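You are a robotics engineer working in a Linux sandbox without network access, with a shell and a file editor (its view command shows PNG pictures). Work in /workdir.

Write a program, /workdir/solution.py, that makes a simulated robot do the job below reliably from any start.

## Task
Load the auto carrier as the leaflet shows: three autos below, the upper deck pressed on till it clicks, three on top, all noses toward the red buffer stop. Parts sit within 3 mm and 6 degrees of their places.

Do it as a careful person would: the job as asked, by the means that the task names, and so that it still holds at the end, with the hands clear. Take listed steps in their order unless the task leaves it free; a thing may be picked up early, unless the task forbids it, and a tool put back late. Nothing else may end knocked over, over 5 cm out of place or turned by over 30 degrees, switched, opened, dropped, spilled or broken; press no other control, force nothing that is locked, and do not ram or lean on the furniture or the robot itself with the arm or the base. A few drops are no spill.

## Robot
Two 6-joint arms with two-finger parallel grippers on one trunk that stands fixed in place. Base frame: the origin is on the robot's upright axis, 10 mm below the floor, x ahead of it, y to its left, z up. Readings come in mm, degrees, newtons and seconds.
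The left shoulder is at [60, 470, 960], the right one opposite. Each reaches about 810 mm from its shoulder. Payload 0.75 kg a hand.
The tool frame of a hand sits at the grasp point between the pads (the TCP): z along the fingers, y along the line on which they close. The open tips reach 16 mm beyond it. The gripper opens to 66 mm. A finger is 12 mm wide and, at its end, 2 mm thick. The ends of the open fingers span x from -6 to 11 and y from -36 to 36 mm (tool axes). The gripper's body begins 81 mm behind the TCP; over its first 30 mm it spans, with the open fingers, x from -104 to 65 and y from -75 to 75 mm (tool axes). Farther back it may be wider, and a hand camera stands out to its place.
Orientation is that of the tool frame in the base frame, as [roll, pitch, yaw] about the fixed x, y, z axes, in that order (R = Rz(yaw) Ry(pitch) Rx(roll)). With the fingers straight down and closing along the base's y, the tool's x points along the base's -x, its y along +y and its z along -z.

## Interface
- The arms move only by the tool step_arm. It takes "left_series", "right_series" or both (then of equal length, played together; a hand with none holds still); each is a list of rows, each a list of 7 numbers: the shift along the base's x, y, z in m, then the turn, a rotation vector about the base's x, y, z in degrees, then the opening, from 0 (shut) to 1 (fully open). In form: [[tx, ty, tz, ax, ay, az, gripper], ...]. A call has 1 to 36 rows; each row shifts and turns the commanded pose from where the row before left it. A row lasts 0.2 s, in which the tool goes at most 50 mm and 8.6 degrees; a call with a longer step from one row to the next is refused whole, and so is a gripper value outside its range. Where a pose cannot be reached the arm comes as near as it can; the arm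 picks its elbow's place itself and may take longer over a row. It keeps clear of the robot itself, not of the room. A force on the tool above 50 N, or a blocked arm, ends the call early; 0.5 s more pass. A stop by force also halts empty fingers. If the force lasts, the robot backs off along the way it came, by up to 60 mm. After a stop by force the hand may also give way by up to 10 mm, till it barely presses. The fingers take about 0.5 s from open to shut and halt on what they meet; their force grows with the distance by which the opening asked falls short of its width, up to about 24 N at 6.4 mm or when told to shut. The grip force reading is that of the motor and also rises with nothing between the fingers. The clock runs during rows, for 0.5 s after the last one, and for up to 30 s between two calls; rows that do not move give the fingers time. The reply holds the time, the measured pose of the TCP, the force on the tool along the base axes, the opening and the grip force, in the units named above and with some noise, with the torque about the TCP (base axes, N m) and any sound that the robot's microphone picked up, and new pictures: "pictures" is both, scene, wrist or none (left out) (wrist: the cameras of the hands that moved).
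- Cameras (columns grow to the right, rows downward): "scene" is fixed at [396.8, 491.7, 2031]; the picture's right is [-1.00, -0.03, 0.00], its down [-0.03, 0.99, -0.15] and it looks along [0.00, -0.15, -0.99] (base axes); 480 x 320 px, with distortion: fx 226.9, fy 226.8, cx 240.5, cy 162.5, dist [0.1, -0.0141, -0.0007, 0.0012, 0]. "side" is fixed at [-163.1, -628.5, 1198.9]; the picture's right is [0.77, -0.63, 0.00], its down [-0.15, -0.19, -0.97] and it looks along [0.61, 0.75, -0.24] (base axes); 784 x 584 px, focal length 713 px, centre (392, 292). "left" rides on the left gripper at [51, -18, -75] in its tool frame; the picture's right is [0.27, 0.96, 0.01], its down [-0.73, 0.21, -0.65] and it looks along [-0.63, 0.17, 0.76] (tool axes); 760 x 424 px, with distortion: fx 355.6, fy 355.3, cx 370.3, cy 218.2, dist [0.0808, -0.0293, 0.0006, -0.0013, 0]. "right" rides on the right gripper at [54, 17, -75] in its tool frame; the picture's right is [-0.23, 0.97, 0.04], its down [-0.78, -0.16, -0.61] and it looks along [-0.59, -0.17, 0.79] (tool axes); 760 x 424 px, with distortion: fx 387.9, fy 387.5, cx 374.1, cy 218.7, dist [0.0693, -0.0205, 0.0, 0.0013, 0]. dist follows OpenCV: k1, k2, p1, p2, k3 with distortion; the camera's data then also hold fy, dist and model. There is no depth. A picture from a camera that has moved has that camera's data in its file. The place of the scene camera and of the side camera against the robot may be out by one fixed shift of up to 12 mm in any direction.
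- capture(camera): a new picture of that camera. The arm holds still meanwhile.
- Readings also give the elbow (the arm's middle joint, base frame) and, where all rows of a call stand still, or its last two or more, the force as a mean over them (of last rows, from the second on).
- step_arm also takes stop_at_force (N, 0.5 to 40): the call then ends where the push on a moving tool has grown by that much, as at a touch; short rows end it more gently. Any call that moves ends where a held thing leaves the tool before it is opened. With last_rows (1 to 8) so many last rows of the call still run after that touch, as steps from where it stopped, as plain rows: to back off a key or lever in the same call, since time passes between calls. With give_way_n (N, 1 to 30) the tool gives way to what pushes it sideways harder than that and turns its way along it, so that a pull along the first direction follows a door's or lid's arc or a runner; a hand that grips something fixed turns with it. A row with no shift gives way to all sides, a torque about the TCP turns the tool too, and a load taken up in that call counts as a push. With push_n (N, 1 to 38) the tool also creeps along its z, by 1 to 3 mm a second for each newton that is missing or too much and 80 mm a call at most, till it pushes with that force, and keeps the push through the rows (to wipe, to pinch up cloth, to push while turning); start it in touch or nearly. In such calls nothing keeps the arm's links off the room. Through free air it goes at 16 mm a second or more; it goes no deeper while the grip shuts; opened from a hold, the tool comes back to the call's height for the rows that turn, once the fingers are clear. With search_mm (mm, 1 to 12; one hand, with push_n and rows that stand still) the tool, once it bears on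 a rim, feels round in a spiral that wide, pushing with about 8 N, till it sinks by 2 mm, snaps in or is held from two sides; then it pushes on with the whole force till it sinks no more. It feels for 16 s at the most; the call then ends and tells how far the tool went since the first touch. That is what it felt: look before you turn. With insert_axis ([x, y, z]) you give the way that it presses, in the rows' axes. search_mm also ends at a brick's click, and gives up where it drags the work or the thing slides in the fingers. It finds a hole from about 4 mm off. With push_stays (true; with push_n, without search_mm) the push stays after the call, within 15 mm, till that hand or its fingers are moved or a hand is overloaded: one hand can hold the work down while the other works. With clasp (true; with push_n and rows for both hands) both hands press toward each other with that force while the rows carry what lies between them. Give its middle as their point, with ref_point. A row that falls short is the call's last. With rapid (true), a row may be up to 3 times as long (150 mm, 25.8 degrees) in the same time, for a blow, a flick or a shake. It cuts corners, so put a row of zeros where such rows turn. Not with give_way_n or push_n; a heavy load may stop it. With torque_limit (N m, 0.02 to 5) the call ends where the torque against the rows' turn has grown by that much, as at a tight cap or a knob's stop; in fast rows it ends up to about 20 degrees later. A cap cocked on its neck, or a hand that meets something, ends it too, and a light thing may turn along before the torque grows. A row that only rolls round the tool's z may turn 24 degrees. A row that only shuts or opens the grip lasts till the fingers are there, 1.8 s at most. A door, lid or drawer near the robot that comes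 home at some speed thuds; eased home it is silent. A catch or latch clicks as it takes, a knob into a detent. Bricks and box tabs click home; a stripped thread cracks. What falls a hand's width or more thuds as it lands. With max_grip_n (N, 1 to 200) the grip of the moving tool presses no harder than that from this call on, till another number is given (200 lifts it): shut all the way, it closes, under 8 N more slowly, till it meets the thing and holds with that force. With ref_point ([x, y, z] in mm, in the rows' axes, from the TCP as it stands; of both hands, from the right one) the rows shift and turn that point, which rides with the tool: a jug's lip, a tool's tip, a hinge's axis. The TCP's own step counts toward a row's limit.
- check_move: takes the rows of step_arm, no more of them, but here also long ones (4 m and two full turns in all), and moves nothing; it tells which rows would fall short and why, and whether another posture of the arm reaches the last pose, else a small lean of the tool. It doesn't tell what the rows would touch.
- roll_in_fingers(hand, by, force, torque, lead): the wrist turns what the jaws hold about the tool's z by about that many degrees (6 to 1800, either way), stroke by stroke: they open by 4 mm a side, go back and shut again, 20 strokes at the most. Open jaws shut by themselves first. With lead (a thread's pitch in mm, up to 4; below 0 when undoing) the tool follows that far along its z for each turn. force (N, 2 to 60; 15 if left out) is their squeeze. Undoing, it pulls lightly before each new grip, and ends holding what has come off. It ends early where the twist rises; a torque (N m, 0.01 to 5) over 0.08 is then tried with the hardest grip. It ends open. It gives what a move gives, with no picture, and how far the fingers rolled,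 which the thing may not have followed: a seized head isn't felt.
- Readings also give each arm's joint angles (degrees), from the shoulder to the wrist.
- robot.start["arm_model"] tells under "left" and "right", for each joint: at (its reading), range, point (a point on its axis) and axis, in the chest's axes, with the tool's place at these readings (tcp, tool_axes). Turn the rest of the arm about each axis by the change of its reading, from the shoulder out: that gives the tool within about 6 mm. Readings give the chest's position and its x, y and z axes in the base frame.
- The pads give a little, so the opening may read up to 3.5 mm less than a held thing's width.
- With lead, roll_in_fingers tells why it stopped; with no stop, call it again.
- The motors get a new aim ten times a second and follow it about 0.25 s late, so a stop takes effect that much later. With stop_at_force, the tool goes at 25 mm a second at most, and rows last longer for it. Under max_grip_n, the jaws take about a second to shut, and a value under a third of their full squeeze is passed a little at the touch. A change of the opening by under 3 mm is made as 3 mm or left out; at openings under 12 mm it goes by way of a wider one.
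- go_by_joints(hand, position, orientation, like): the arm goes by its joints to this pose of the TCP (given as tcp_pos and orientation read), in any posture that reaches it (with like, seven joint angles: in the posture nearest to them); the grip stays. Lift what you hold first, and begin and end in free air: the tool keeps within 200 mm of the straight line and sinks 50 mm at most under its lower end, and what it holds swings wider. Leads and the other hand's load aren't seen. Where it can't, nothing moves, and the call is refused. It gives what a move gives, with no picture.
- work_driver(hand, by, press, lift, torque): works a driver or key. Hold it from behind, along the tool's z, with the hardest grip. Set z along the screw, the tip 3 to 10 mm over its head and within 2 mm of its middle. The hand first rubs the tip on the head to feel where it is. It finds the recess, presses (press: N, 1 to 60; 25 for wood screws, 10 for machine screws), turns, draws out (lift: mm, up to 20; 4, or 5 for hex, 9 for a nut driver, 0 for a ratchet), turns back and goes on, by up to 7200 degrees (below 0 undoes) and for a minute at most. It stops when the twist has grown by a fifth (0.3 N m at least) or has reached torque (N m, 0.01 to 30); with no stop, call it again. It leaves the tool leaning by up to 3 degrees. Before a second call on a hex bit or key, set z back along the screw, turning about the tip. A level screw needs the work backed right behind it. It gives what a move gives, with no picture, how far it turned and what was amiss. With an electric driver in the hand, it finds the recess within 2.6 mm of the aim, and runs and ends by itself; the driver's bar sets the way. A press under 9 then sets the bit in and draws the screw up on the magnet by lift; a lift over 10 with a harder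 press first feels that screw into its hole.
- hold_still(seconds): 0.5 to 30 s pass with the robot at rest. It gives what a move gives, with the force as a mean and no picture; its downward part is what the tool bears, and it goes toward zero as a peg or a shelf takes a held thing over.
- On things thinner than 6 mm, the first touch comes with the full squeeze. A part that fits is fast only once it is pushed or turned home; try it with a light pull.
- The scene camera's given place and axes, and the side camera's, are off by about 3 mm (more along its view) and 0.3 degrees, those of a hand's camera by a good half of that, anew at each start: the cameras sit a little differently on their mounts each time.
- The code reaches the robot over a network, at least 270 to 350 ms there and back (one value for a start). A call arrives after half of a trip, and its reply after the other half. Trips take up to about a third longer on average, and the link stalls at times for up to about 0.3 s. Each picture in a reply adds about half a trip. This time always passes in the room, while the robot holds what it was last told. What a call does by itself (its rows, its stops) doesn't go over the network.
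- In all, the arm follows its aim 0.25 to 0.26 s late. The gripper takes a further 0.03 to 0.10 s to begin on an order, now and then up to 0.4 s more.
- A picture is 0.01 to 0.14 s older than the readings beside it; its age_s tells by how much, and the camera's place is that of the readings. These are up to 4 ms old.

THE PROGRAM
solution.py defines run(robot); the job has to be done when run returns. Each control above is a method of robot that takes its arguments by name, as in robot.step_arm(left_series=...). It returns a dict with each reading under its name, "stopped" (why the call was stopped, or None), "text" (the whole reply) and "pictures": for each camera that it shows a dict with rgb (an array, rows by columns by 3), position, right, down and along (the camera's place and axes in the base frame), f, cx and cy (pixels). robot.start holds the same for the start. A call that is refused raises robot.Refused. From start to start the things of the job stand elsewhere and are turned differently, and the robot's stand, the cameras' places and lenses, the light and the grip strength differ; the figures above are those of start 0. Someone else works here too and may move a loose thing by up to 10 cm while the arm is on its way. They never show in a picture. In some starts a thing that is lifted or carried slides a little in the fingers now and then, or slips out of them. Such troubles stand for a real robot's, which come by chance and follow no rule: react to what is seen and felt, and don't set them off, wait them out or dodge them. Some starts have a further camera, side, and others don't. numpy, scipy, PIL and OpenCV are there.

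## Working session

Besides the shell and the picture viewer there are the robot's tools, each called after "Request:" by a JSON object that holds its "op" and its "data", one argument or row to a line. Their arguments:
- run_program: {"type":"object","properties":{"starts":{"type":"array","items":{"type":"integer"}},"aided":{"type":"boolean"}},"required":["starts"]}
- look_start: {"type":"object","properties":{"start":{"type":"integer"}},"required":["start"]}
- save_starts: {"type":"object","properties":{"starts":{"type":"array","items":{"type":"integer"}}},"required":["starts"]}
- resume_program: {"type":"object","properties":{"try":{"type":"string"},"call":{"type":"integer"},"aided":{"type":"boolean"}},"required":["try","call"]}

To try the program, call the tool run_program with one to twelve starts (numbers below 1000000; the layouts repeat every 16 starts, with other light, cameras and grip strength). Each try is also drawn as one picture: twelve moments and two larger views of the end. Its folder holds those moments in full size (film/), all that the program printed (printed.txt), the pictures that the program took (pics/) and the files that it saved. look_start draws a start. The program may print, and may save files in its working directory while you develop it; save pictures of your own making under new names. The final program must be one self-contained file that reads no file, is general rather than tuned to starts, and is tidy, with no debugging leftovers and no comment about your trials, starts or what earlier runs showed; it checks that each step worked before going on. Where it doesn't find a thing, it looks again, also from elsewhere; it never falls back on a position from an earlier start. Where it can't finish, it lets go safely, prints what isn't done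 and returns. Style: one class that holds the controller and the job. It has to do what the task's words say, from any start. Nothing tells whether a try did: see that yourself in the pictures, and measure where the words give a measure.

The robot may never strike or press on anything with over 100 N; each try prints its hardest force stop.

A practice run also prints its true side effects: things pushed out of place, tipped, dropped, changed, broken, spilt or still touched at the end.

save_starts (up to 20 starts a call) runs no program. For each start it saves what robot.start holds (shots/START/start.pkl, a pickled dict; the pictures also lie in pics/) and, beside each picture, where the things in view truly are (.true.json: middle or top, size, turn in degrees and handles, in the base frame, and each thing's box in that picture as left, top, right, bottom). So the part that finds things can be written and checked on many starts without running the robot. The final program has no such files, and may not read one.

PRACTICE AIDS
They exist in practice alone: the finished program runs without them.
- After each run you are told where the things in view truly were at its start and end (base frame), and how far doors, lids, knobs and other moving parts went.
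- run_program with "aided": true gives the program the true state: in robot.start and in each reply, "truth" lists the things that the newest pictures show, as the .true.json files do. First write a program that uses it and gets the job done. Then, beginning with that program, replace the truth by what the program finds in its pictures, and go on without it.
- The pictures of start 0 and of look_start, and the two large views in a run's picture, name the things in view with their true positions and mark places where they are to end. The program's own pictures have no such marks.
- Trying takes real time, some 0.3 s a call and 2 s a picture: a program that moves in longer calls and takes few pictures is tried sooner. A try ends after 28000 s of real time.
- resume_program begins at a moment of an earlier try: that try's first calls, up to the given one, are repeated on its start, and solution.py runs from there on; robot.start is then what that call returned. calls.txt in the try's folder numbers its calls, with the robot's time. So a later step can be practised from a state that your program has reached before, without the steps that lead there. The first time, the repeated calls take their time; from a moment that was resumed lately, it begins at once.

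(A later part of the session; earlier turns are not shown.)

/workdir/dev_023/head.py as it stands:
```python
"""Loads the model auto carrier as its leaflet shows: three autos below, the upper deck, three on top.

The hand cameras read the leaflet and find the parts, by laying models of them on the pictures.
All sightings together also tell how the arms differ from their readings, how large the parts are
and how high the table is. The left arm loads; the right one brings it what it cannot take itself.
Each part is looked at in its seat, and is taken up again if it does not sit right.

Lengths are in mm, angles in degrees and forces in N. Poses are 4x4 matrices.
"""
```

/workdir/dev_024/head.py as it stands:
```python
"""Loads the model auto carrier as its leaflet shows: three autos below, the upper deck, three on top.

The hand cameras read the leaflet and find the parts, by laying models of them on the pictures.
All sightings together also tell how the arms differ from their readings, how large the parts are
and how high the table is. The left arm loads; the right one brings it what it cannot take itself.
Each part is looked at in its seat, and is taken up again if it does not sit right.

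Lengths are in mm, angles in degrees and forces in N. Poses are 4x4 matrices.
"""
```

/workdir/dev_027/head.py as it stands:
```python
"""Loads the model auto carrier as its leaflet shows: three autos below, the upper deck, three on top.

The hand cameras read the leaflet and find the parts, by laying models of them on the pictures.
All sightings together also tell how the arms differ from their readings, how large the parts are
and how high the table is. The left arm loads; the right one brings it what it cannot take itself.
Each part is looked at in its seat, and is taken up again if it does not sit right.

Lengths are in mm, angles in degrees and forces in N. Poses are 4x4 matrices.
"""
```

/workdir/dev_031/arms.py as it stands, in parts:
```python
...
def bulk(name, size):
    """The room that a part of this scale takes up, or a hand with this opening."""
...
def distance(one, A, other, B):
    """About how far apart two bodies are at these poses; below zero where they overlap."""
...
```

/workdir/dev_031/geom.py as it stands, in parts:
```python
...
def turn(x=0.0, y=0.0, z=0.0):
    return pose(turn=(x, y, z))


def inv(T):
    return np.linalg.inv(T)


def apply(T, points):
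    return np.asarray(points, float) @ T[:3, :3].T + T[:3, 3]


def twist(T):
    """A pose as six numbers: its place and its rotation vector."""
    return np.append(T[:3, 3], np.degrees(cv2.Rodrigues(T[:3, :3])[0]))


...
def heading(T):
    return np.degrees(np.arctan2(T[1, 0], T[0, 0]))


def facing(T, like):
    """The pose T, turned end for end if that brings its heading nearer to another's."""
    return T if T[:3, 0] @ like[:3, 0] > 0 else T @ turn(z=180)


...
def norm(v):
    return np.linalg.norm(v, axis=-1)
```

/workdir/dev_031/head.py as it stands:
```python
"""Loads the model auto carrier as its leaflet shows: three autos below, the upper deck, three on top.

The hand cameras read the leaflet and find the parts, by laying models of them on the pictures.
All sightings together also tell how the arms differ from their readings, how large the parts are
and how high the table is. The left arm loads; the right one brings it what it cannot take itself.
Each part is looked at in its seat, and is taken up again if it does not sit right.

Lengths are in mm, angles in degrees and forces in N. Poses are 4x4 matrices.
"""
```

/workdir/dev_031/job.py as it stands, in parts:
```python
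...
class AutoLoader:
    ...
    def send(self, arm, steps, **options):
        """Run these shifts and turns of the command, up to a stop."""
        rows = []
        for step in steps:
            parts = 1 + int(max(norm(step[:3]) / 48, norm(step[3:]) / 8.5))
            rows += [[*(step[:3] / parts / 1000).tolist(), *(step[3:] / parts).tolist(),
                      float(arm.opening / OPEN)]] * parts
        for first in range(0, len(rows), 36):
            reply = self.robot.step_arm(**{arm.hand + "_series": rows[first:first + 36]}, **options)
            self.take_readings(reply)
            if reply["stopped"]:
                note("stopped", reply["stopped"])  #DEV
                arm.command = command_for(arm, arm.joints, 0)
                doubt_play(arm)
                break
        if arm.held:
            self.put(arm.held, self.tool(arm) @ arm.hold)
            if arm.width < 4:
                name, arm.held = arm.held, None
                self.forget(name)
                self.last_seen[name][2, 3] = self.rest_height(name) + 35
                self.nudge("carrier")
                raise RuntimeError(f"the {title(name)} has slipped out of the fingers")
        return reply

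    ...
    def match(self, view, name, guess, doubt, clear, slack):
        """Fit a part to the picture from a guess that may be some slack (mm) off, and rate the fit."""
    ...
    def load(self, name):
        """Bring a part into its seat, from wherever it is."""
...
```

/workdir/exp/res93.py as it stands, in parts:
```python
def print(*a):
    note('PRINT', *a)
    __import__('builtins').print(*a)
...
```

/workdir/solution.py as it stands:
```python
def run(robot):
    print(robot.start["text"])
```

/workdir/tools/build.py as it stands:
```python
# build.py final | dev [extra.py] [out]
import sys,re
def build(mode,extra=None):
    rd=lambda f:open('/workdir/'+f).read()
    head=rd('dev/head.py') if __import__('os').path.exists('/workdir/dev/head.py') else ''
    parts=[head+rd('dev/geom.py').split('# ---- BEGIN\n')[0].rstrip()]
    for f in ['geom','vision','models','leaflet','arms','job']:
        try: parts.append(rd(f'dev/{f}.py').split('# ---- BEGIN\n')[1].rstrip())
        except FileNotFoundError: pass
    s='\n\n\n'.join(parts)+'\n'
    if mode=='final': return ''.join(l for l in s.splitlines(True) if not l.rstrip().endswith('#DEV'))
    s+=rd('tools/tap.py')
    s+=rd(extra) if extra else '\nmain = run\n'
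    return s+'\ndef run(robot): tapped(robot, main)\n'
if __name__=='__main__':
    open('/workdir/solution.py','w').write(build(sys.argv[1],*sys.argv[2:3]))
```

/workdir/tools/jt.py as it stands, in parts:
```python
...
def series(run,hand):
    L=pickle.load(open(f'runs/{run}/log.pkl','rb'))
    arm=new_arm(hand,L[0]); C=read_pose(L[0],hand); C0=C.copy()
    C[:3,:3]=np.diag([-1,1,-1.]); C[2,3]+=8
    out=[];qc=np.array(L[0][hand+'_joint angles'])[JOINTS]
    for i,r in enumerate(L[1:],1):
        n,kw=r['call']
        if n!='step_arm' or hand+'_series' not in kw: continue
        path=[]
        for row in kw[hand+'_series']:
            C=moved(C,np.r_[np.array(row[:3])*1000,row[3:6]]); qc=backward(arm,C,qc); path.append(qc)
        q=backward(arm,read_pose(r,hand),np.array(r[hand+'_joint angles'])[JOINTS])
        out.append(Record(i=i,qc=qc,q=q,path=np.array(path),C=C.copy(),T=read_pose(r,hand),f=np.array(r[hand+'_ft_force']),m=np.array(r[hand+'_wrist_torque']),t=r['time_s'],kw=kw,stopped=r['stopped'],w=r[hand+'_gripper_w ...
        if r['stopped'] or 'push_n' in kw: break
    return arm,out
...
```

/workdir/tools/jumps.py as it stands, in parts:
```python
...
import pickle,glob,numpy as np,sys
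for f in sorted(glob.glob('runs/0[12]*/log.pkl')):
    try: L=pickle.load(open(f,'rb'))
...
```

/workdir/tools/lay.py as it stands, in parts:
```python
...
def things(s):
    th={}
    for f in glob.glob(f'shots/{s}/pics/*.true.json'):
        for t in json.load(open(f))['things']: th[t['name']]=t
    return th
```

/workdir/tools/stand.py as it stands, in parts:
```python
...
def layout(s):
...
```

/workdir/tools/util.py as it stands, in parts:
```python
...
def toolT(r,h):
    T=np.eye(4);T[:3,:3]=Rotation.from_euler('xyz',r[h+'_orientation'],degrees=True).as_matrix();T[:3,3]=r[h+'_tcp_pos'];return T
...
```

```bash
cd /workdir && python3 tools/build.py final && python3 - <<'EOF'
import cv2
im=cv2.imread('runs/034_start104/film.png')[600:]
cv2.imwrite('view/a.png',im)
EOF
grep -l "slipped" runs/0{19,20,21,22,23}_start*/notes.txt | while read f; do echo $f; grep -B3 "SETBACK.*slipped" $f | grep -E "stopped|SETBACK" | cut -c1-150; done; grep -c slipped runs/0{24,27,31}_*/printed.txt | grep -v ":0"; grep -h slipped runs/0{24,27,31}_*/printed.txt
```

```text
runs/019_start45/notes.txt
137 stopped stopped in row 5 (right hand): the held thing left the tool; the commanded pose is now the measured one
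137 SETBACK the deck has slipped out of the fingers
265 stopped stopped in row 5 (left hand): the held thing left the tool; the commanded pose is now the measured one
265 SETBACK the teal wagon has slipped out of the fingers
runs/019_start48/notes.txt
68 stopped stopped in row 9 (left hand): the held thing left the tool; the commanded pose is now the measured one
68 SETBACK the teal wagon has slipped out of the fingers
runs/019_start50/notes.txt
253 stopped stopped in row 12 (right hand): the held thing left the tool; the commanded pose is now the measured one
253 SETBACK the white coupe has slipped out of the fingers
runs/019_start51/notes.txt
34 stopped stopped in row 5 (left hand): the held thing left the tool; the commanded pose is now the measured one
34 SETBACK the red coupe has slipped out of the fingers
153 stopped stopped in row 7 (right hand): the held thing left the tool; the commanded pose is now the measured one
153 SETBACK the deck has slipped out of the fingers
runs/019_start53/notes.txt
303 stopped stopped in row 32 (left hand): the held thing left the tool; the commanded pose is now the measured one
303 SETBACK the deck has slipped out of the fingers
runs/019_start56/notes.txt
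109 stopped stopped in row 11 (right hand): the held thing left the tool; the commanded pose is now the measured one
109 SETBACK the yellow pickup has slipped out of the fingers
125 stopped stopped in row 5 (right hand): the held thing left the tool; the commanded pose is now the measured one
125 SETBACK the yellow pickup has slipped out of the fingers
139 stopped stopped in row 5 (right hand): the held thing left the tool; the commanded pose is now the measured one
139 SETBACK the yellow pickup has slipped out of the fingers
runs/023_start74/notes.txt
116 stopped stopped in row 5 (right hand): the held thing left the tool; the commanded pose is now the measured one
116 SETBACK the yellow pickup has slipped out of the fingers
runs/024_start82/printed.txt:1
runs/027_start93/printed.txt:2
runs/031_start103/printed.txt:2
runs/031_start104/printed.txt:1
runs/031_start107/printed.txt:2
Setback: the yellow pickup has slipped out of the fingers.
Setback: the yellow pickup has slipped out of the fingers.
Setback: the teal wagon has slipped out of the fingers.
Setback: the red coupe has slipped out of the fingers.
Setback: the teal wagon has slipped out of the fingers.
Setback: the deck has slipped out of the fingers.
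Setback: the yellow pickup has slipped out of the fingers.
Setback: the white coupe has slipped out of the fingers.
```

View /workdir/view/a.png

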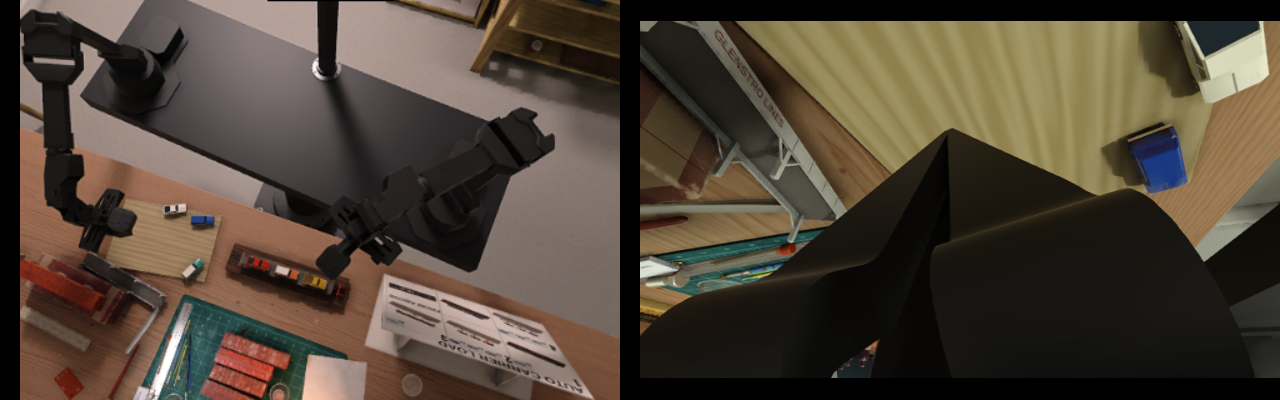

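```bash
cd /workdir && cat dev/models.py | sed -n 1,92p; cat dev/geom.py | sed -n 1,115p; cat tools/off.py
```

```text
from vision import *
# ---- BEGIN
# ------------------------------------------- the parts, at nominal size

AUTOS = {"red": "coupe", "white": "coupe", "teal": "wagon", "orange": "wagon",
         "yellow": "pickup", "blue": "van"}
BAYS = (-72, 0, 72)
DECK_FLOOR = 22.5


def title(name):
    return f"{name} {AUTOS[name]}" if name in AUTOS else name


def bay_solids(z):
    """The chocks and rails of three bays on a floor at this height."""
    solids = []
    for x in BAYS:
        for side in (1, -1):
            chock = [(19.4, 0), (21.4, 2.3), (24.0, 2.3), (24.0, 0)]
            rail = [(11.4, 0), (13.1, 3.5), (12.6, 0)]
            solids += [("chock", across(*[(x + side * a, 11.5, z + h) for a, h in chock])),
                       ("chock", [(x + end * 21.6, side * y, z + h) for end in (1, -1) for y, h in rail])]
    return solids


def carrier_solids():
    """The carrier on its plinth: origin in the middle of its floor, x toward the buffer stop."""
    solids = [("plinth", slab(0, 0, 150, 34.8, -32.0, -19.1)), ("floor", slab(0, 0, 117.1, 17.0, -1, 0)),
              ("oxide", slab(0, 0, 118.1, 18.3, -5.0, -0.7)), ("buffer", slab(131.3, 0, 1.7, 14.0, -6.8, 1.4))]
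    for side in (1, -1):
        strut = [(131.0, 2.6), (133.0, 2.6), (145.5, -13.2), (133.0, -13.2)]
        solids.append(("buffer", [(x, side * y, z) for y in (7.4, 10.1) for x, z in strut]))
        solids += [("oxide", slab(end * 108, side * 14.4, 3.4, 3.4, 0, 4.2)) for end in (1, -1)]
    return solids + bay_solids(0)


def deck_solids():
    """The upper deck: origin under its middle, level with its feet. The sills are dark on the inside."""
    solids = [("floor", slab(0, 0, 113.9, 15.35, DECK_FLOOR - 1, DECK_FLOOR))]
    for side in (1, -1):
        solids += [("sill", slab(0, side * 16.3, 113.9, 0.95, 16.9, 25.7)),
                   ("floor", slab(0, side * 15.3, 113.9, 0.05, DECK_FLOOR, 25.7))]
        solids += [("sill", slab(x, side * 14.4, 1.4, 1.4, 0.0, 20)) for x in (-108, -36, 36, 108)]
    return solids + bay_solids(DECK_FLOOR)


def auto_solids(paint):
    """An auto: origin on the ground between its wheels, x toward its nose."""
    kind = AUTOS[paint]
    back, roof_back, roof_front, front, top = {
        "coupe": (-25.0, -9.3, 4.2, 9.0, 16.1), "wagon": (-26.5, -24.6, 6.1, 10.8, 16.3),
        "pickup": (-4.3, -3.9, 7.2, 11.0, 15.7), "van": (-27.1, -25.8, 6.5, 11.0, 16.1)}[kind]
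    flank, belt, roof = 10.8, 8.5, 8.7
    low, waist = 3.1, 11.6

    def section(x, height):
        return (x, flank, low), (x, flank, 8.3), (x, belt, height)

    def window(corners, inward):
        return "glass", [np.add(c, np.multiply(inward, k / 10)) for c in corners for k in (-1, 1)]

    nose = [(28.4, 8.0, 4.0), (28.4, 8.0, 10.0), *section(25.6, 10.8), *section(11, waist)]
    solids = [(paint, across((back, belt, waist), (roof_back, roof, top),
                             (roof_front, roof, top), (front, belt, waist))),
              window(across((front, roof, waist), (roof_front, roof - 1, top)), (-1, 0, -1))]
    if kind != "van":
        solids.append(window(across((back, roof, waist), (roof_back, roof - 1, top)), (1, 0, -1)))
    if kind == "wagon":
        solids.append(("white", slab(-9.25, 0, 15.35, 8.6, top - 1 / 4, top + 1 / 8)))
    if kind == "pickup":
        solids += [(paint, across(*nose, *section(back, waist))), ("load bed", slab(-15.5, 0, 11, 9.2, 4, 7.4)),
                   (paint, slab(-27.1, 0, 0.7, 9.6, low, 11.0))]
        solids += [(paint, slab(-15.5, side * 9.9, 11, 0.7, low, 11.0)) for side in (1, -1)]
    else:
        solids.append((paint, across(*nose, *section(-26.5, waist), (-28.0, 9.0, low), (-28.0, 9.0, 10.0))))
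    foot, head = (-1.4, -1.4) if kind == "van" else (back + 1.5, roof_back + 1.0)
    pane = [(foot, belt, waist), (head, roof, top), (roof_front - 1, roof, top), (front - 1, belt, waist)]
    rim = np.radians(np.arange(15, 360, 30))
    for side in (1, -1):
        solids.append(window([(x, side * y, z) for x, y, z in pane], (0, -side, 0)))
        for axle in (17, -17):
            for colour, radius, out in (("tyre", 4.1, 1), ("white", 2.8, 2)):
                solids.append((colour, [(axle + radius * np.cos(a), side * y, 4.3 + radius * np.sin(a))
                                        for a in rim for y in (7 + out, flank + out / 10)]))
    return solids


BODIES = {"carrier": shape(carrier_solids()), "deck": shape(deck_solids()),
          **{name: shape(auto_solids(name)) for name in AUTOS}}
from functools import cache
from itertools import permutations, product
from types import SimpleNamespace as Record

import cv2
import numpy as np
from scipy.spatial import ConvexHull
from scipy.spatial.transform import Rotation

# ---- BEGIN
# ----------------------------------------------------------------- poses

def pose(place=(0, 0, 0), turn=(0, 0, 0)):
    """The 4x4 pose with this place and this rotation vector (degrees)."""
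    T = np.eye(4)
    T[:3, :3] = cv2.Rodrigues(np.radians(np.array(turn, float)))[0]
    T[:3, 3] = place
    return T


def shift(x=0.0, y=0.0, z=0.0):
    return pose(place=(x, y, z))


def turn(x=0.0, y=0.0, z=0.0):
    return pose(turn=(x, y, z))


def inv(T):
    return np.linalg.inv(T)


def apply(T, points):
    return np.asarray(points, float) @ T[:3, :3].T + T[:3, 3]


def twist(T):
    """A pose as six numbers: its place and its rotation vector."""
    return np.append(T[:3, 3], np.degrees(cv2.Rodrigues(T[:3, :3])[0]))


def gap(A, B):
    """The shift and the turn, both in base axes, that lead from pose A to pose B."""
    return np.append(B[:3, 3] - A[:3, 3], np.degrees(cv2.Rodrigues(B[:3, :3] @ A[:3, :3].T)[0]))


def moved(T, step):
    """The pose T after a shift and a turn that are given in base axes."""
    return pose(T[:3, 3] + step[:3], step[3:]) @ scaled(T, 0)


def scaled(T, factor):
    """The same pose with its place in other units."""
    T = T.copy()
    T[:3, 3] *= factor
    return T


def slid(T, eye, height):
    """The pose T, shifted along the line of sight from an eye to this height."""
    ray = eye - T[:3, 3]
    return shift(*ray * (height - T[2, 3]) / ray[2]) @ T


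def in_line(A, B):
    """Whether two poses in a camera's frame lie well apart on one line of sight."""
    return norm(gap(A, scaled(B, A[2, 3] / B[2, 3]))[:3]) < 5 and abs(A[2, 3] - B[2, 3]) > 7


def lever(reach):
    """The 6x6 matrix that carries a small shift and turn over to a point this far away."""
    x, y, z = np.radians(reach)
    A = np.eye(6)
    A[:3, 3:] = [[0, z, -y], [-z, 0, x], [y, -x, 0]]
    return A


def axes(T):
    """The 6x6 matrix that turns a shift and turn from a pose's own axes into the outer ones."""
    A = np.zeros((6, 6))
    A[:3, :3] = A[3:, 3:] = T[:3, :3]
    return A


def heading(T):
    return np.degrees(np.arctan2(T[1, 0], T[0, 0]))


def facing(T, like):
    """The pose T, turned end for end if that brings its heading nearer to another's."""
    return T if T[:3, 0] @ like[:3, 0] > 0 else T @ turn(z=180)


def tilt(T):
    return np.degrees(np.arccos(np.clip(T[2, 2], -1, 1)))


def side_of(T):
    """The quarter turn by which a pose is most nearly rolled over about its length."""
    return 90 * round(np.degrees(np.arctan2(T[2, 1], T[2, 2])) / 90)


def around(place, radius):
    """A level grid of points around a place."""
    return place + radius / 2 * np.array([(x, y, 0) for x, y in product(range(-2, 3), repeat=2)])


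def amended(record, **changes):
    return Record(**vars(record) | changes)


def norm(v):
    return np.linalg.norm(v, axis=-1)
# offline helpers: a job object fed from logs
import sys; sys.path.insert(0,'/workdir/tools')
from util import *
import job as J
from job import *
J.note=lambda *a:None;J.shot=lambda v:None;J.keep=lambda j:None
class Feed:
    def __init__(s,start): s.start=start
    def capture(s,camera): return s.r
def mkjob(start): return AutoLoader(Feed(start))
def feed(j,r,hand):
    j.robot.r=r
    if 'left_tcp_pos' in r: j.take_readings(r)
    return j.snap(getattr(j,hand))
def truth(L,first=True):
    out={}
    for r in (L[::-1] if first else L):
        for t in r.get('truth') or []:
            out[short(t['name']) or t['name']]=t
    return out
```

```bash
cd /workdir
cat > tools/ho1.py <<'EOF'
# clearance between the hands in logged handovers, forces in free moves
import sys; sys.path.insert(0,'/workdir/tools')
from off import *
F=[]
for d in sorted(glob.glob('runs/0[12][0-9]_start*')):
    if not os.path.exists(d+'/notes.txt') or int(d[5:8])<19: continue
    N=open(d+'/notes.txt').read().splitlines()
    L=pickle.load(open(d+'/log.pkl','rb'))
    for l in N:
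        m=re.match(r'(\d+) drive (\w+) (\d+) .* err \[(.*)\]',l)
        if m:
            e=np.array(m[4].split(),float);f=np.array(L[int(m[1])][m[2]+'_ft_force'])
            F.append((norm(e[:3]),norm(f),f@e[:3]/norm(e[:3]),int(m[3]),d,int(m[1])))
    P=[l for l in N if re.match(r'\d+ pick \w+ deck',l)]
    for a,b in zip(P,P[1:]):
        if 'right' in a and 'left' in b and 'side 0' in a:
            i=int(b.split()[0]);out=[]
            for r in L[i+1:i+8]:
                if 'left_tcp_pos' in r and r['call'][0]=='step_arm' and r['right_gripper_width']<38:
                    out.append('%d/%d'%(distance(bulk('hand',OPEN),toolT(r,'left'),bulk('hand',OPEN),toolT(r,'right')),norm(np.array(r['right_ft_force']))))
            print(d[5:],a[a.index('roll'):],'|',b[b.index('roll'):],' '.join(out[:4]))
F.sort(key=lambda x:-x[0])
for f in F[:14]: print('%.0f %.0f %.0f'%f[:3],*f[3:])
A=np.array([f[:4] for f in F if f[3]>7]);print(len(A),np.percentile(A[:,0],[50,90,99,99.9]),np.percentile(A[:,1],[50,90,99,99.9,100]))
EOF
python3 tools/ho1.py | tail -48
```

```text
019_start48 roll (4, 0) [70.    0.49 16.1 ] lean -19.95 50 | roll (0, 0) [ 0.    0.   16.12] lean 35.00 50 -3/10 12/11 25/10 30/10
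019_start50 roll (4, 0) [70.    0.49 15.37] lean -19.95 48 | roll (0, 0) [-18.     0.    15.39] lean 25.00 48 11/13 16/11 22/12 27/13
019_start51 roll (4, 0) [70.    0.49 14.97] lean 34.90 47 | roll (0, 0) [ 0.    0.   14.96] lean 20.00 47 38/12 26/11 27/12 27/12
019_start53 roll (8, 0) [70.    0.97 14.91] lean -19.80 47 | roll (4, 4) [ 0.    0.49 14.88] lean 29.92 47 -9/12 -2/11 8/12 14/12
019_start54 roll (4, 0) [70.    0.49 14.19] lean -19.95 45 | roll (0, 0) [ 0.    0.   14.19] lean 35.00 45 1/11 8/11 12/11 18/12
019_start56 roll (8, 0) [70.    0.97 16.19] lean -19.80 50 | roll (0, 0) [-18.     0.    16.15] lean 25.00 50 9/11 17/10 29/11 33/10
020_start53 roll (8, 0) [70.    0.97 14.92] lean 19.80 47 | roll (0, 0) [ 0.    0.   14.84] lean -25.00 47 26/9 29/10 25/10 20/9
020_start55 roll (8, 0) [70.    0.97 15.11] lean -19.80 47 | roll (0, 0) [-18.     0.    15.09] lean 25.00 47 2/2 10/2 17/2 22/2
020_start57 roll (8, 0) [70.    0.97 14.66] lean -19.80 46 | roll (2, 0) [ 0.    0.24 14.63] lean 29.98 46 1/10 17/10 32/9 37/8
020_start58 roll (-4, 0) [-70.    -0.49  14.98] lean -19.95 47 | roll (0, 0) [18.    0.   14.97] lean 25.00 47 6/13 12/13 24/12 29/12
020_start60 roll (8, 0) [70.    0.97 14.71] lean -19.80 46 | roll (0, 0) [-18.     0.    14.67] lean 25.00 46 3/12 6/12 10/12 13/12
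020_start61 roll (0, 0) [-70.     0.    15.48] lean -20.00 48 | roll (0, 0) [18.    0.   15.49] lean 25.00 48 5/10 13/10 18/9 24/9
020_start62 roll (-8, 0) [-70.    -0.97  14.47] lean -19.80 46 | roll (0, 0) [18.    0.   14.41] lean 25.00 46 0/4 10/3 19/4 23/3
020_start63 roll (-2, 0) [-70.    -0.24  14.79] lean -19.99 47 | roll (0, 0) [ 0.    0.   14.78] lean 35.00 47 -2/5 2/5 7/5 11/6
020_start64 roll (8, 0) [70.    0.97 16.19] lean -19.80 50 | roll (0, 0) [-18.     0.    16.15] lean 35.00 50 11/11 16/12 29/12 33/12
020_start66 roll (8, 0) [70.    0.97 15.4 ] lean -19.80 48 | roll (0, 0) [-18.     0.    15.36] lean 25.00 48 10/3 14/3 19/2 24/2
021_start55 roll (8, 0) [70.    0.97 15.08] lean -19.80 47 | roll (0, 0) [ 0.    0.   15.06] lean 35.00 47 3/10 12/10 20/10 22/10
021_start57 roll (8, 0) [70.    0.97 14.68] lean -19.80 46 | roll (0, 0) [-18.     0.    14.61] lean 25.00 46 12/11 31/10 11/11 22/12
021_start60 roll (8, 0) [70.    0.97 14.73] lean -19.80 46 | roll (0, 0) [-18.     0.    14.66] lean 25.00 46 1/6 7/6 10/6 15/5
021_start62 roll (-4, 0) [-70.    -0.49  14.41] lean -19.95 46 | roll (-2, 0) [ 0.   -0.24 14.4 ] lean 29.98 46 -8/9 5/10 19/9 23/10
022_start57 roll (4, 0) [70.    0.49 14.59] lean 24.93 46 | roll (0, 0) [ 0.    0.   14.57] lean 25.00 46 24/7 26/7 18/7 19/6
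022_start61 roll (-4, 0) [-70.    -0.49  15.49] lean -19.95 48 | roll (0, 0) [18.    0.   15.48] lean 25.00 48 2/3 11/2 19/2 24/2
022_start62 roll (-8, 0) [-70.    -0.97  14.46] lean -19.80 46 | roll (0, 0) [18.   0.  14.4] lean 25.00 46 0/8 10/7 20/8 23/8
023_start67 roll (20, 0) [70.    2.39 15.37] lean -23.40 47 | roll (0, 0) [ 0.    0.   14.95] lean 30.00 47 5/11 12/11 17/11 18/11
023_start69 roll (8, 0) [70.    0.97 14.89] lean -19.80 47 | roll (0, -2) [-18.     0.    14.84] lean 30.00 47 5/2 11/3 17/3 20/2
023_start70 roll (8, 0) [70.    0.97 14.22] lean -19.80 45 | roll (0, 0) [ 0.    0.   14.15] lean 35.00 45 1/9 8/10 15/8 17/9
023_start71 roll (4, 0) [70.    0.49 15.12] lean -19.95 47 | roll (2, 0) [ 0.    0.24 15.13] lean 29.98 47 -4/10 6/10 17/11 22/10
023_start72 roll (4, 0) [70.    0.49 16.08] lean -19.95 50 | roll (2, 0) [ 0.    0.24 16.1 ] lean 29.98 50 5/2 17/1 31/2 37/2
023_start73 roll (8, 0) [70.    0.97 14.65] lean -19.80 46 | roll (0, 0) [-18.    0.   14.6] lean 25.00 46 11/11 24/11 35/10 40/10
023_start74 roll (-4, 0) [-70.    -0.49  14.94] lean -19.95 47 | roll (0, 0) [18.    0.   14.95] lean 25.00 47 5/13 12/13 21/12 27/12
023_start76 roll (8, 0) [70.    0.97 14.66] lean -19.80 46 | roll (0, 0) [-18.     0.    14.63] lean 25.00 46 3/7 7/6 11/6 15/6
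023_start77 roll (-2, 0) [-70.    -0.24  15.49] lean -19.99 48 | roll (0, 0) [18.    0.   15.49] lean 25.00 48 4/11 12/11 20/11 23/11
023_start78 roll (-8, 0) [-70.    -0.97  14.48] lean -19.80 46 | roll (0, 0) [18.    0.   14.41] lean 25.00 46 2/13 8/12 20/12 24/12
25 8 4 1 runs/019_start50 282
23 16 16 2 runs/026_start3 135
19 24 22 2 runs/019_start50 280
19 3 -2 3 runs/021_start57 183
17 11 11 2 runs/026_start3 134
16 7 6 5 runs/020_start63 177
15 12 12 2 runs/026_start3 137
13 17 16 2 runs/019_start50 279
12 6 6 1 runs/026_start3 139
12 3 1 13 runs/021_start57 192
10 16 6 14 runs/021_start62 100
10 6 -6 4 runs/023_start70 176
10 10 4 31 runs/023_start67 51
9 6 5 9 runs/020_start58 261
2910 [2.62 5.23 7.6  9.28] [ 6.21 15.57 20.62 22.55 23.2 ]
```

```bash
cd /workdir && cat tools/ed.py; cat > /tmp/s.py <<'EOF'
import sys; sys.path.insert(0,'/workdir/tools')
from stand import *
for s in range(16):
    j=layout(s);D=facing(j.things['deck'].pose,turn(z=90));th=things(s);b=th['board of autos']
    t=th.get('model auto transporter');p=th.get('painting stand')
    print(s,'scale %.2f'%j.scale,'deck',D[:2,3].round(),round(heading(D)),'stand',twist(inv(D)@j.stand[1])[[0,1,5]].round() if j.stand else None,'board',apply(inv(D),b['centre'])[:2].round(),b['size'],t and (t['size'],round(t['centre'][2]-j.table)),p and p['size'])
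EOF
python3 /tmp/s.py; grep -h -A12 "pick right deck" runs/02[0-3]_*/notes.txt | grep " hold" | cut -c1-90 | head -30; sed -n 195,282p dev/vision.py
```

```text
class Ed:
    def __init__(s,p): s.p='/workdir/'+p;s.s=open(s.p).read()
    def __enter__(s): return s
    def __exit__(s,t,*a):
        if t is None: open(s.p,'w').write(s.s)
    def rep(s,a,b):
        assert s.s.count(a)==1,(s.s.count(a),a)
        s.s=s.s.replace(a,b)
    def between(s,a,b,new):
        assert s.s.count(a)==1,(s.s.count(a),a)
        i=s.s.index(a);k=s.s.index(b,i) if b else len(s.s);s.s=s.s[:i]+new+s.s[k:]
0 scale 1.07 deck [ 544. -156.] 109 stand [ -39. -131.  177.] board [95. 48.] [260.0, 188.0, 6.0] ([216.0, 37.0, 53.0], 99) None
1 scale 0.94 deck [500.   0.] 93 stand [-171.  -99.  163.] board [-24.  62.] [279.0, 173.0, 6.0] ([200.0, 34.0, 49.0], 93) [228.0, 83.0, 113.0]
2 scale 1.03 deck [ 572. -147.] 100 stand [-152. -174.  168.] board [ 1. 62.] [274.0, 190.0, 6.0] None None
3 scale 1.00 deck [625. -61.] 99 stand [-154. -130.  155.] board [-21.  71.] [292.0, 184.0, 6.0] None None
4 scale 0.93 deck [453. -78.] 78 stand [-154. -168. -163.] board [-15.  61.] [291.0, 163.0, 6.0] ([199.0, 34.0, 49.0], 93) [228.0, 82.0, 113.0]
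5 scale 0.99 deck [587. -83.] 99 stand [-120. -176. -163.] board [-1. 59.] [273.0, 179.0, 6.0] None None
6 scale 0.94 deck [567. -37.] 93 stand [-146. -121.  161.] board [-20.  64.] [290.0, 189.0, 6.0] ([202.0, 35.0, 50.0], 93) None
7 scale 1.01 deck [ 543. -175.] 104 stand [-136. -114.  133.] board [46. 60.] [274.0, 183.0, 6.0] ([218.0, 38.0, 53.0], 102) None
8 scale 1.08 deck [ 517. -227.] 99 stand [-100. -110.  171.] board [50. 70.] [270.0, 185.0, 6.0] ([207.0, 36.0, 51.0], 97) [237.0, 86.0, 117.0]
9 scale 0.97 deck [571. -90.] 105 stand [-121. -124.  168.] board [ 5. 54.] [284.0, 166.0, 6.0] ([218.0, 38.0, 54.0], 102) None
10 scale 1.00 deck [ 578. -192.] 93 stand [-117. -145.  140.] board [20. 53.] [285.0, 175.0, 6.0] None None
11 scale 1.07 deck [501. -34.] 78 stand [-141. -151. -172.] board [-47.  73.] [302.0, 167.0, 6.0] ([205.0, 35.0, 50.0], 96) [235.0, 85.0, 116.0]
12 scale 0.98 deck [ 516. -129.] 99 stand [-216. -130.  170.] board [ 0. 61.] [301.0, 184.0, 6.0] ([192.0, 33.0, 47.0], 90) None
13 scale 1.03 deck [ 494. -115.] 75 stand [-165. -139. -172.] board [-75.  68.] [295.0, 190.0, 6.0] ([220.0, 38.0, 54.0], 101) None
14 scale 0.96 deck [482. -59.] 63 stand [-102. -174. -160.] board [-92.  47.] [290.0, 170.0, 6.0] ([189.0, 33.0, 46.0], 87) [215.0, 78.0, 107.0]
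15 scale 0.99 deck [ 514. -156.] 66 stand [ -55. -140.  180.] board [-8. 68.] [273.0, 189.0, 6.0] ([212.0, 36.0, 52.0], 97) [242.0, 88.0, 120.0]
122   hold 1 0.71 0.57 214 [-0.15 -0.01  3.75  2.35 -1.09  0.25]
131   hold 1 0.75 0.64 376 [-0.42 -0.28  0.4  -0.45  0.21  0.19]
158   hold 1 0.82 0.63 409 [ 0.68  1.3   0.    3.05 -0.01 -0.04]
158   hold 1 0.78 0.65 391 [-0.12  1.1   0.    1.32 -0.01  0.6 ]
131   hold 1 0.73 0.59 367 [ 0.86 -0.04  1.35 -0.41 -0.21 -0.  ]
148   hold 1 0.83 0.60 405 [ 1.86  0.35  2.65  0.21 -0.59  0.3 ]
149   hold 1 0.81 0.65 366 [ 0.62  0.71  1.31  0.23 -0.18  0.46]
145   hold 1 0.78 0.68 379 [ 0.16 -0.3   0.71  0.62 -0.1  -0.28]
122   hold 1 0.84 0.63 355 [-2.52 -0.42  3.62  0.65  3.51  1.15]
163   hold 1 0.79 0.65 330 [ 1.38 -0.33  0.08 -1.06 -0.12  0.04]
130   hold 1 0.76 0.63 497 [ 0.35  1.45  2.3   4.06 -0.22 -0.06]
310   hold 1 0.80 0.64 508 [-0.5   0.29  0.52  0.14  0.   -0.12]
126   hold 1 0.75 0.59 469 [ 0.88  0.39  1.55  0.04 -0.2  -0.35]
143   hold 1 0.78 0.63 471 [-0.2  -0.51  0.55  0.17 -0.11 -0.45]
236   hold 1 0.81 0.63 273 [-0.42  0.58  0.01  0.27 -0.04 -0.28]
157   hold 1 0.82 0.58 506 [-0.15 -0.43  0.67  0.15 -0.1  -0.4 ]
144   hold 1 0.78 0.62 461 [-0.36 -0.23  0.34  0.07 -0.12 -0.19]
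147   hold 1 0.81 0.68 458 [-1.67 -0.28 -1.07 -0.48  0.29  0.62]
118   hold 1 0.79 0.65 492 [-0.66  0.25  1.19  0.51 -0.05 -0.06]
145   hold 1 0.81 0.62 493 [-0.42  0.51  2.59  0.37  0.13 -0.43]
159   hold 1 0.77 0.62 445 [-0.55 -0.05 -0.44 -0.07 -0.14  0.19]
155   hold 1 0.82 0.65 482 [ 0.14 -0.25 -0.01 -0.08 -0.03  0.18]
150   hold 1 0.86 0.60 518 [ 0.23  2.   -0.04  4.04 -0.77 -0.31]
171   hold 1 0.84 0.61 530 [ 0.64 -0.18  2.76  0.29 -0.1  -0.25]
122   hold 1 0.78 0.61 513 [ 0.12  0.19 -0.31 -0.1  -0.14 -0.05]
137   hold 1 0.81 0.65 500 [ 0.44 -0.83  1.62 -0.38 -0.45 -0.52]
143   hold 1 0.80 0.65 449 [ 0.5   0.47 -0.14  0.66  0.24  0.29]
    met = (np.minimum(2 * match.suit, 1) * np.exp(-0.5 * miss ** 2)).max(1)
    return Record(pose=T, share=np.average(met, weights=match.weight), count=met @ match.weight, info=info)


def rays_through(view, T, columns, rows):
    """The eye and the rays through these pixels, in the frame of a body at pose T."""
    return inv(T)[:3, 3], np.c_[columns, rows, np.ones(len(rows))] @ inv(view.K).T @ T[:3, :3]


def agreement(view, body, T, clear):
    """How well the picture has the body's paints where they belong, from 0 to 1. Its first paint counts most."""
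    rows, columns = np.nonzero(outline(view, body, T) & clear)
    if len(rows) < 50:
        return 0.0
    some = np.random.default_rng(0).integers(len(rows), size=600)
    paints = cast(body, *rays_through(view, T, columns[some], rows[some]))[1]
    tones, paints = tone(view.smooth[rows[some], columns[some]])[paints >= 0], paints[paints >= 0]
    if not len(paints):
        return 0.0
    tones -= np.clip(np.median(tones - TONES[paints], 0), (-0.06, -0.12, -0.25), (0.06, 0.12, 0.1))
    kinds, counts = np.unique(paints, return_counts=True)
    likes = np.array([likeness(tones[paints == paint], paint).mean() for paint in kinds])
    counts[kinds == body.paints[0]] += len(paints) // 3
    return np.prod((likes + 0.02) ** (counts / counts.sum()))


def camouflage(view, body, T):
    """How much the picture has the body's first paint all around it as well, from 0 to 1."""
    ring = (outline(view, body, T, 9) - outline(view, body, T, 3)) & view.clear
    return likeness(tone(view.smooth[ring > 0]), body.paints[0]).sum() / (ring.sum() + 1)


def plan_view(view, centre, radius, cell):
    """A square grid of points in a level plane, and their pixels."""
    steps = np.arange(-radius, radius, cell)
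    grid = centre + np.stack(np.meshgrid(steps, steps, [0]), -1)[:, :, 0]
    return grid, project(view, apply(inv(view.pose), grid))


def likely_poses(view, body, centre, radius, scale, count, side):
    """The poses around a centre at which the picture's paints and edges lie most as a body's do.

    The body stands upright, or lies rolled over by the angle side.
    """
    half = np.abs(body.spots).max(0)
    cell, pitch = (1.8, 12) if half[0] < 60 else (3.0, 3)
    size = 2 * int(norm(half) / cell) + 3
    steps = (np.arange(2 * size) - size + 0.5) * cell / 2
    x, y = np.meshgrid(steps, steps)
    rest = lying(body, side)
    near = np.abs(y) < norm(half[1:])
    depth, paints = cast(body, apply(inv(rest), (0, 0, 1e4)),
                         np.c_[x[near], y[near], np.full(near.sum(), -1e4)] @ rest[:3, :3])
    top = scale * 1e4 * (1 - np.percentile(depth[paints >= 0], 30))
    grid, pixels = plan_view(view, centre + (0, 0, top), radius, scale * cell / 2)
    tones, seen = tone(sample(view.smooth, pixels)), cv2.erode(sample(view.clear, pixels), np.ones((3, 3)))
    kinds, counts = np.unique(paints[paints >= 0], return_counts=True)
    stencils = np.zeros((*x.shape, len(kinds)), np.float32)
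    stencils[near] = paints[:, None] == kinds
    likes = np.dstack([likeness(tones, paint) - 0.25 for paint in kinds])
    layers = cv2.split(halved(np.dstack([likes, grain(tones * STRESS * 14)]) * seen[..., None]))
    yaws, scores = np.arange(0, 360, pitch), []
    for yaw in yaws:
        turned = cv2.warpAffine(stencils, cv2.getRotationMatrix2D((size - 0.5,) * 2, -float(yaw), 1), x.shape)
        lines = grain(3 * turned)
        pattern = halved(np.dstack([turned / np.sqrt(counts) / np.sqrt(counts).sum(),
                                    0.4 * lines / np.square(lines).sum()]))
        scores.append(sum(cv2.filter2D(layer, -1, part, borderType=cv2.BORDER_CONSTANT)
                          for layer, part in zip(layers, cv2.split(pattern))))
    score, best, places = np.max(scores, 0), np.argmax(scores, 0), halved(grid) - (0, 0, top)
    poses, least = [], max(0.5 * score.max(), 0.05)
    while len(poses) < count and score.max() > least:
        at = np.unravel_index(score.argmax(), score.shape)
        poses.append(pose(places[at], (0, 0, yaws[best[at]])) @ scaled(rest, scale))
        score[norm(places - places[at]) < 15] = 0
    return poses


def grain(image):
    """Where an image has edges, the cosine and sine of twice their direction."""
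    x, y = np.atleast_3d(cv2.Sobel(image, -1, 1, 0) / 4, cv2.Sobel(image, -1, 0, 1) / 4)
    field = np.dstack([(x * x - y * y).sum(2), 2 * (x * y).sum(2)]) / (1 + (x * x + y * y).sum(2, keepdims=True))
    return cv2.GaussianBlur(field, (0, 0), 0.8)


def halved(image):
    return cv2.resize(image, None, fx=0.5, fy=0.5, interpolation=cv2.INTER_AREA)
```

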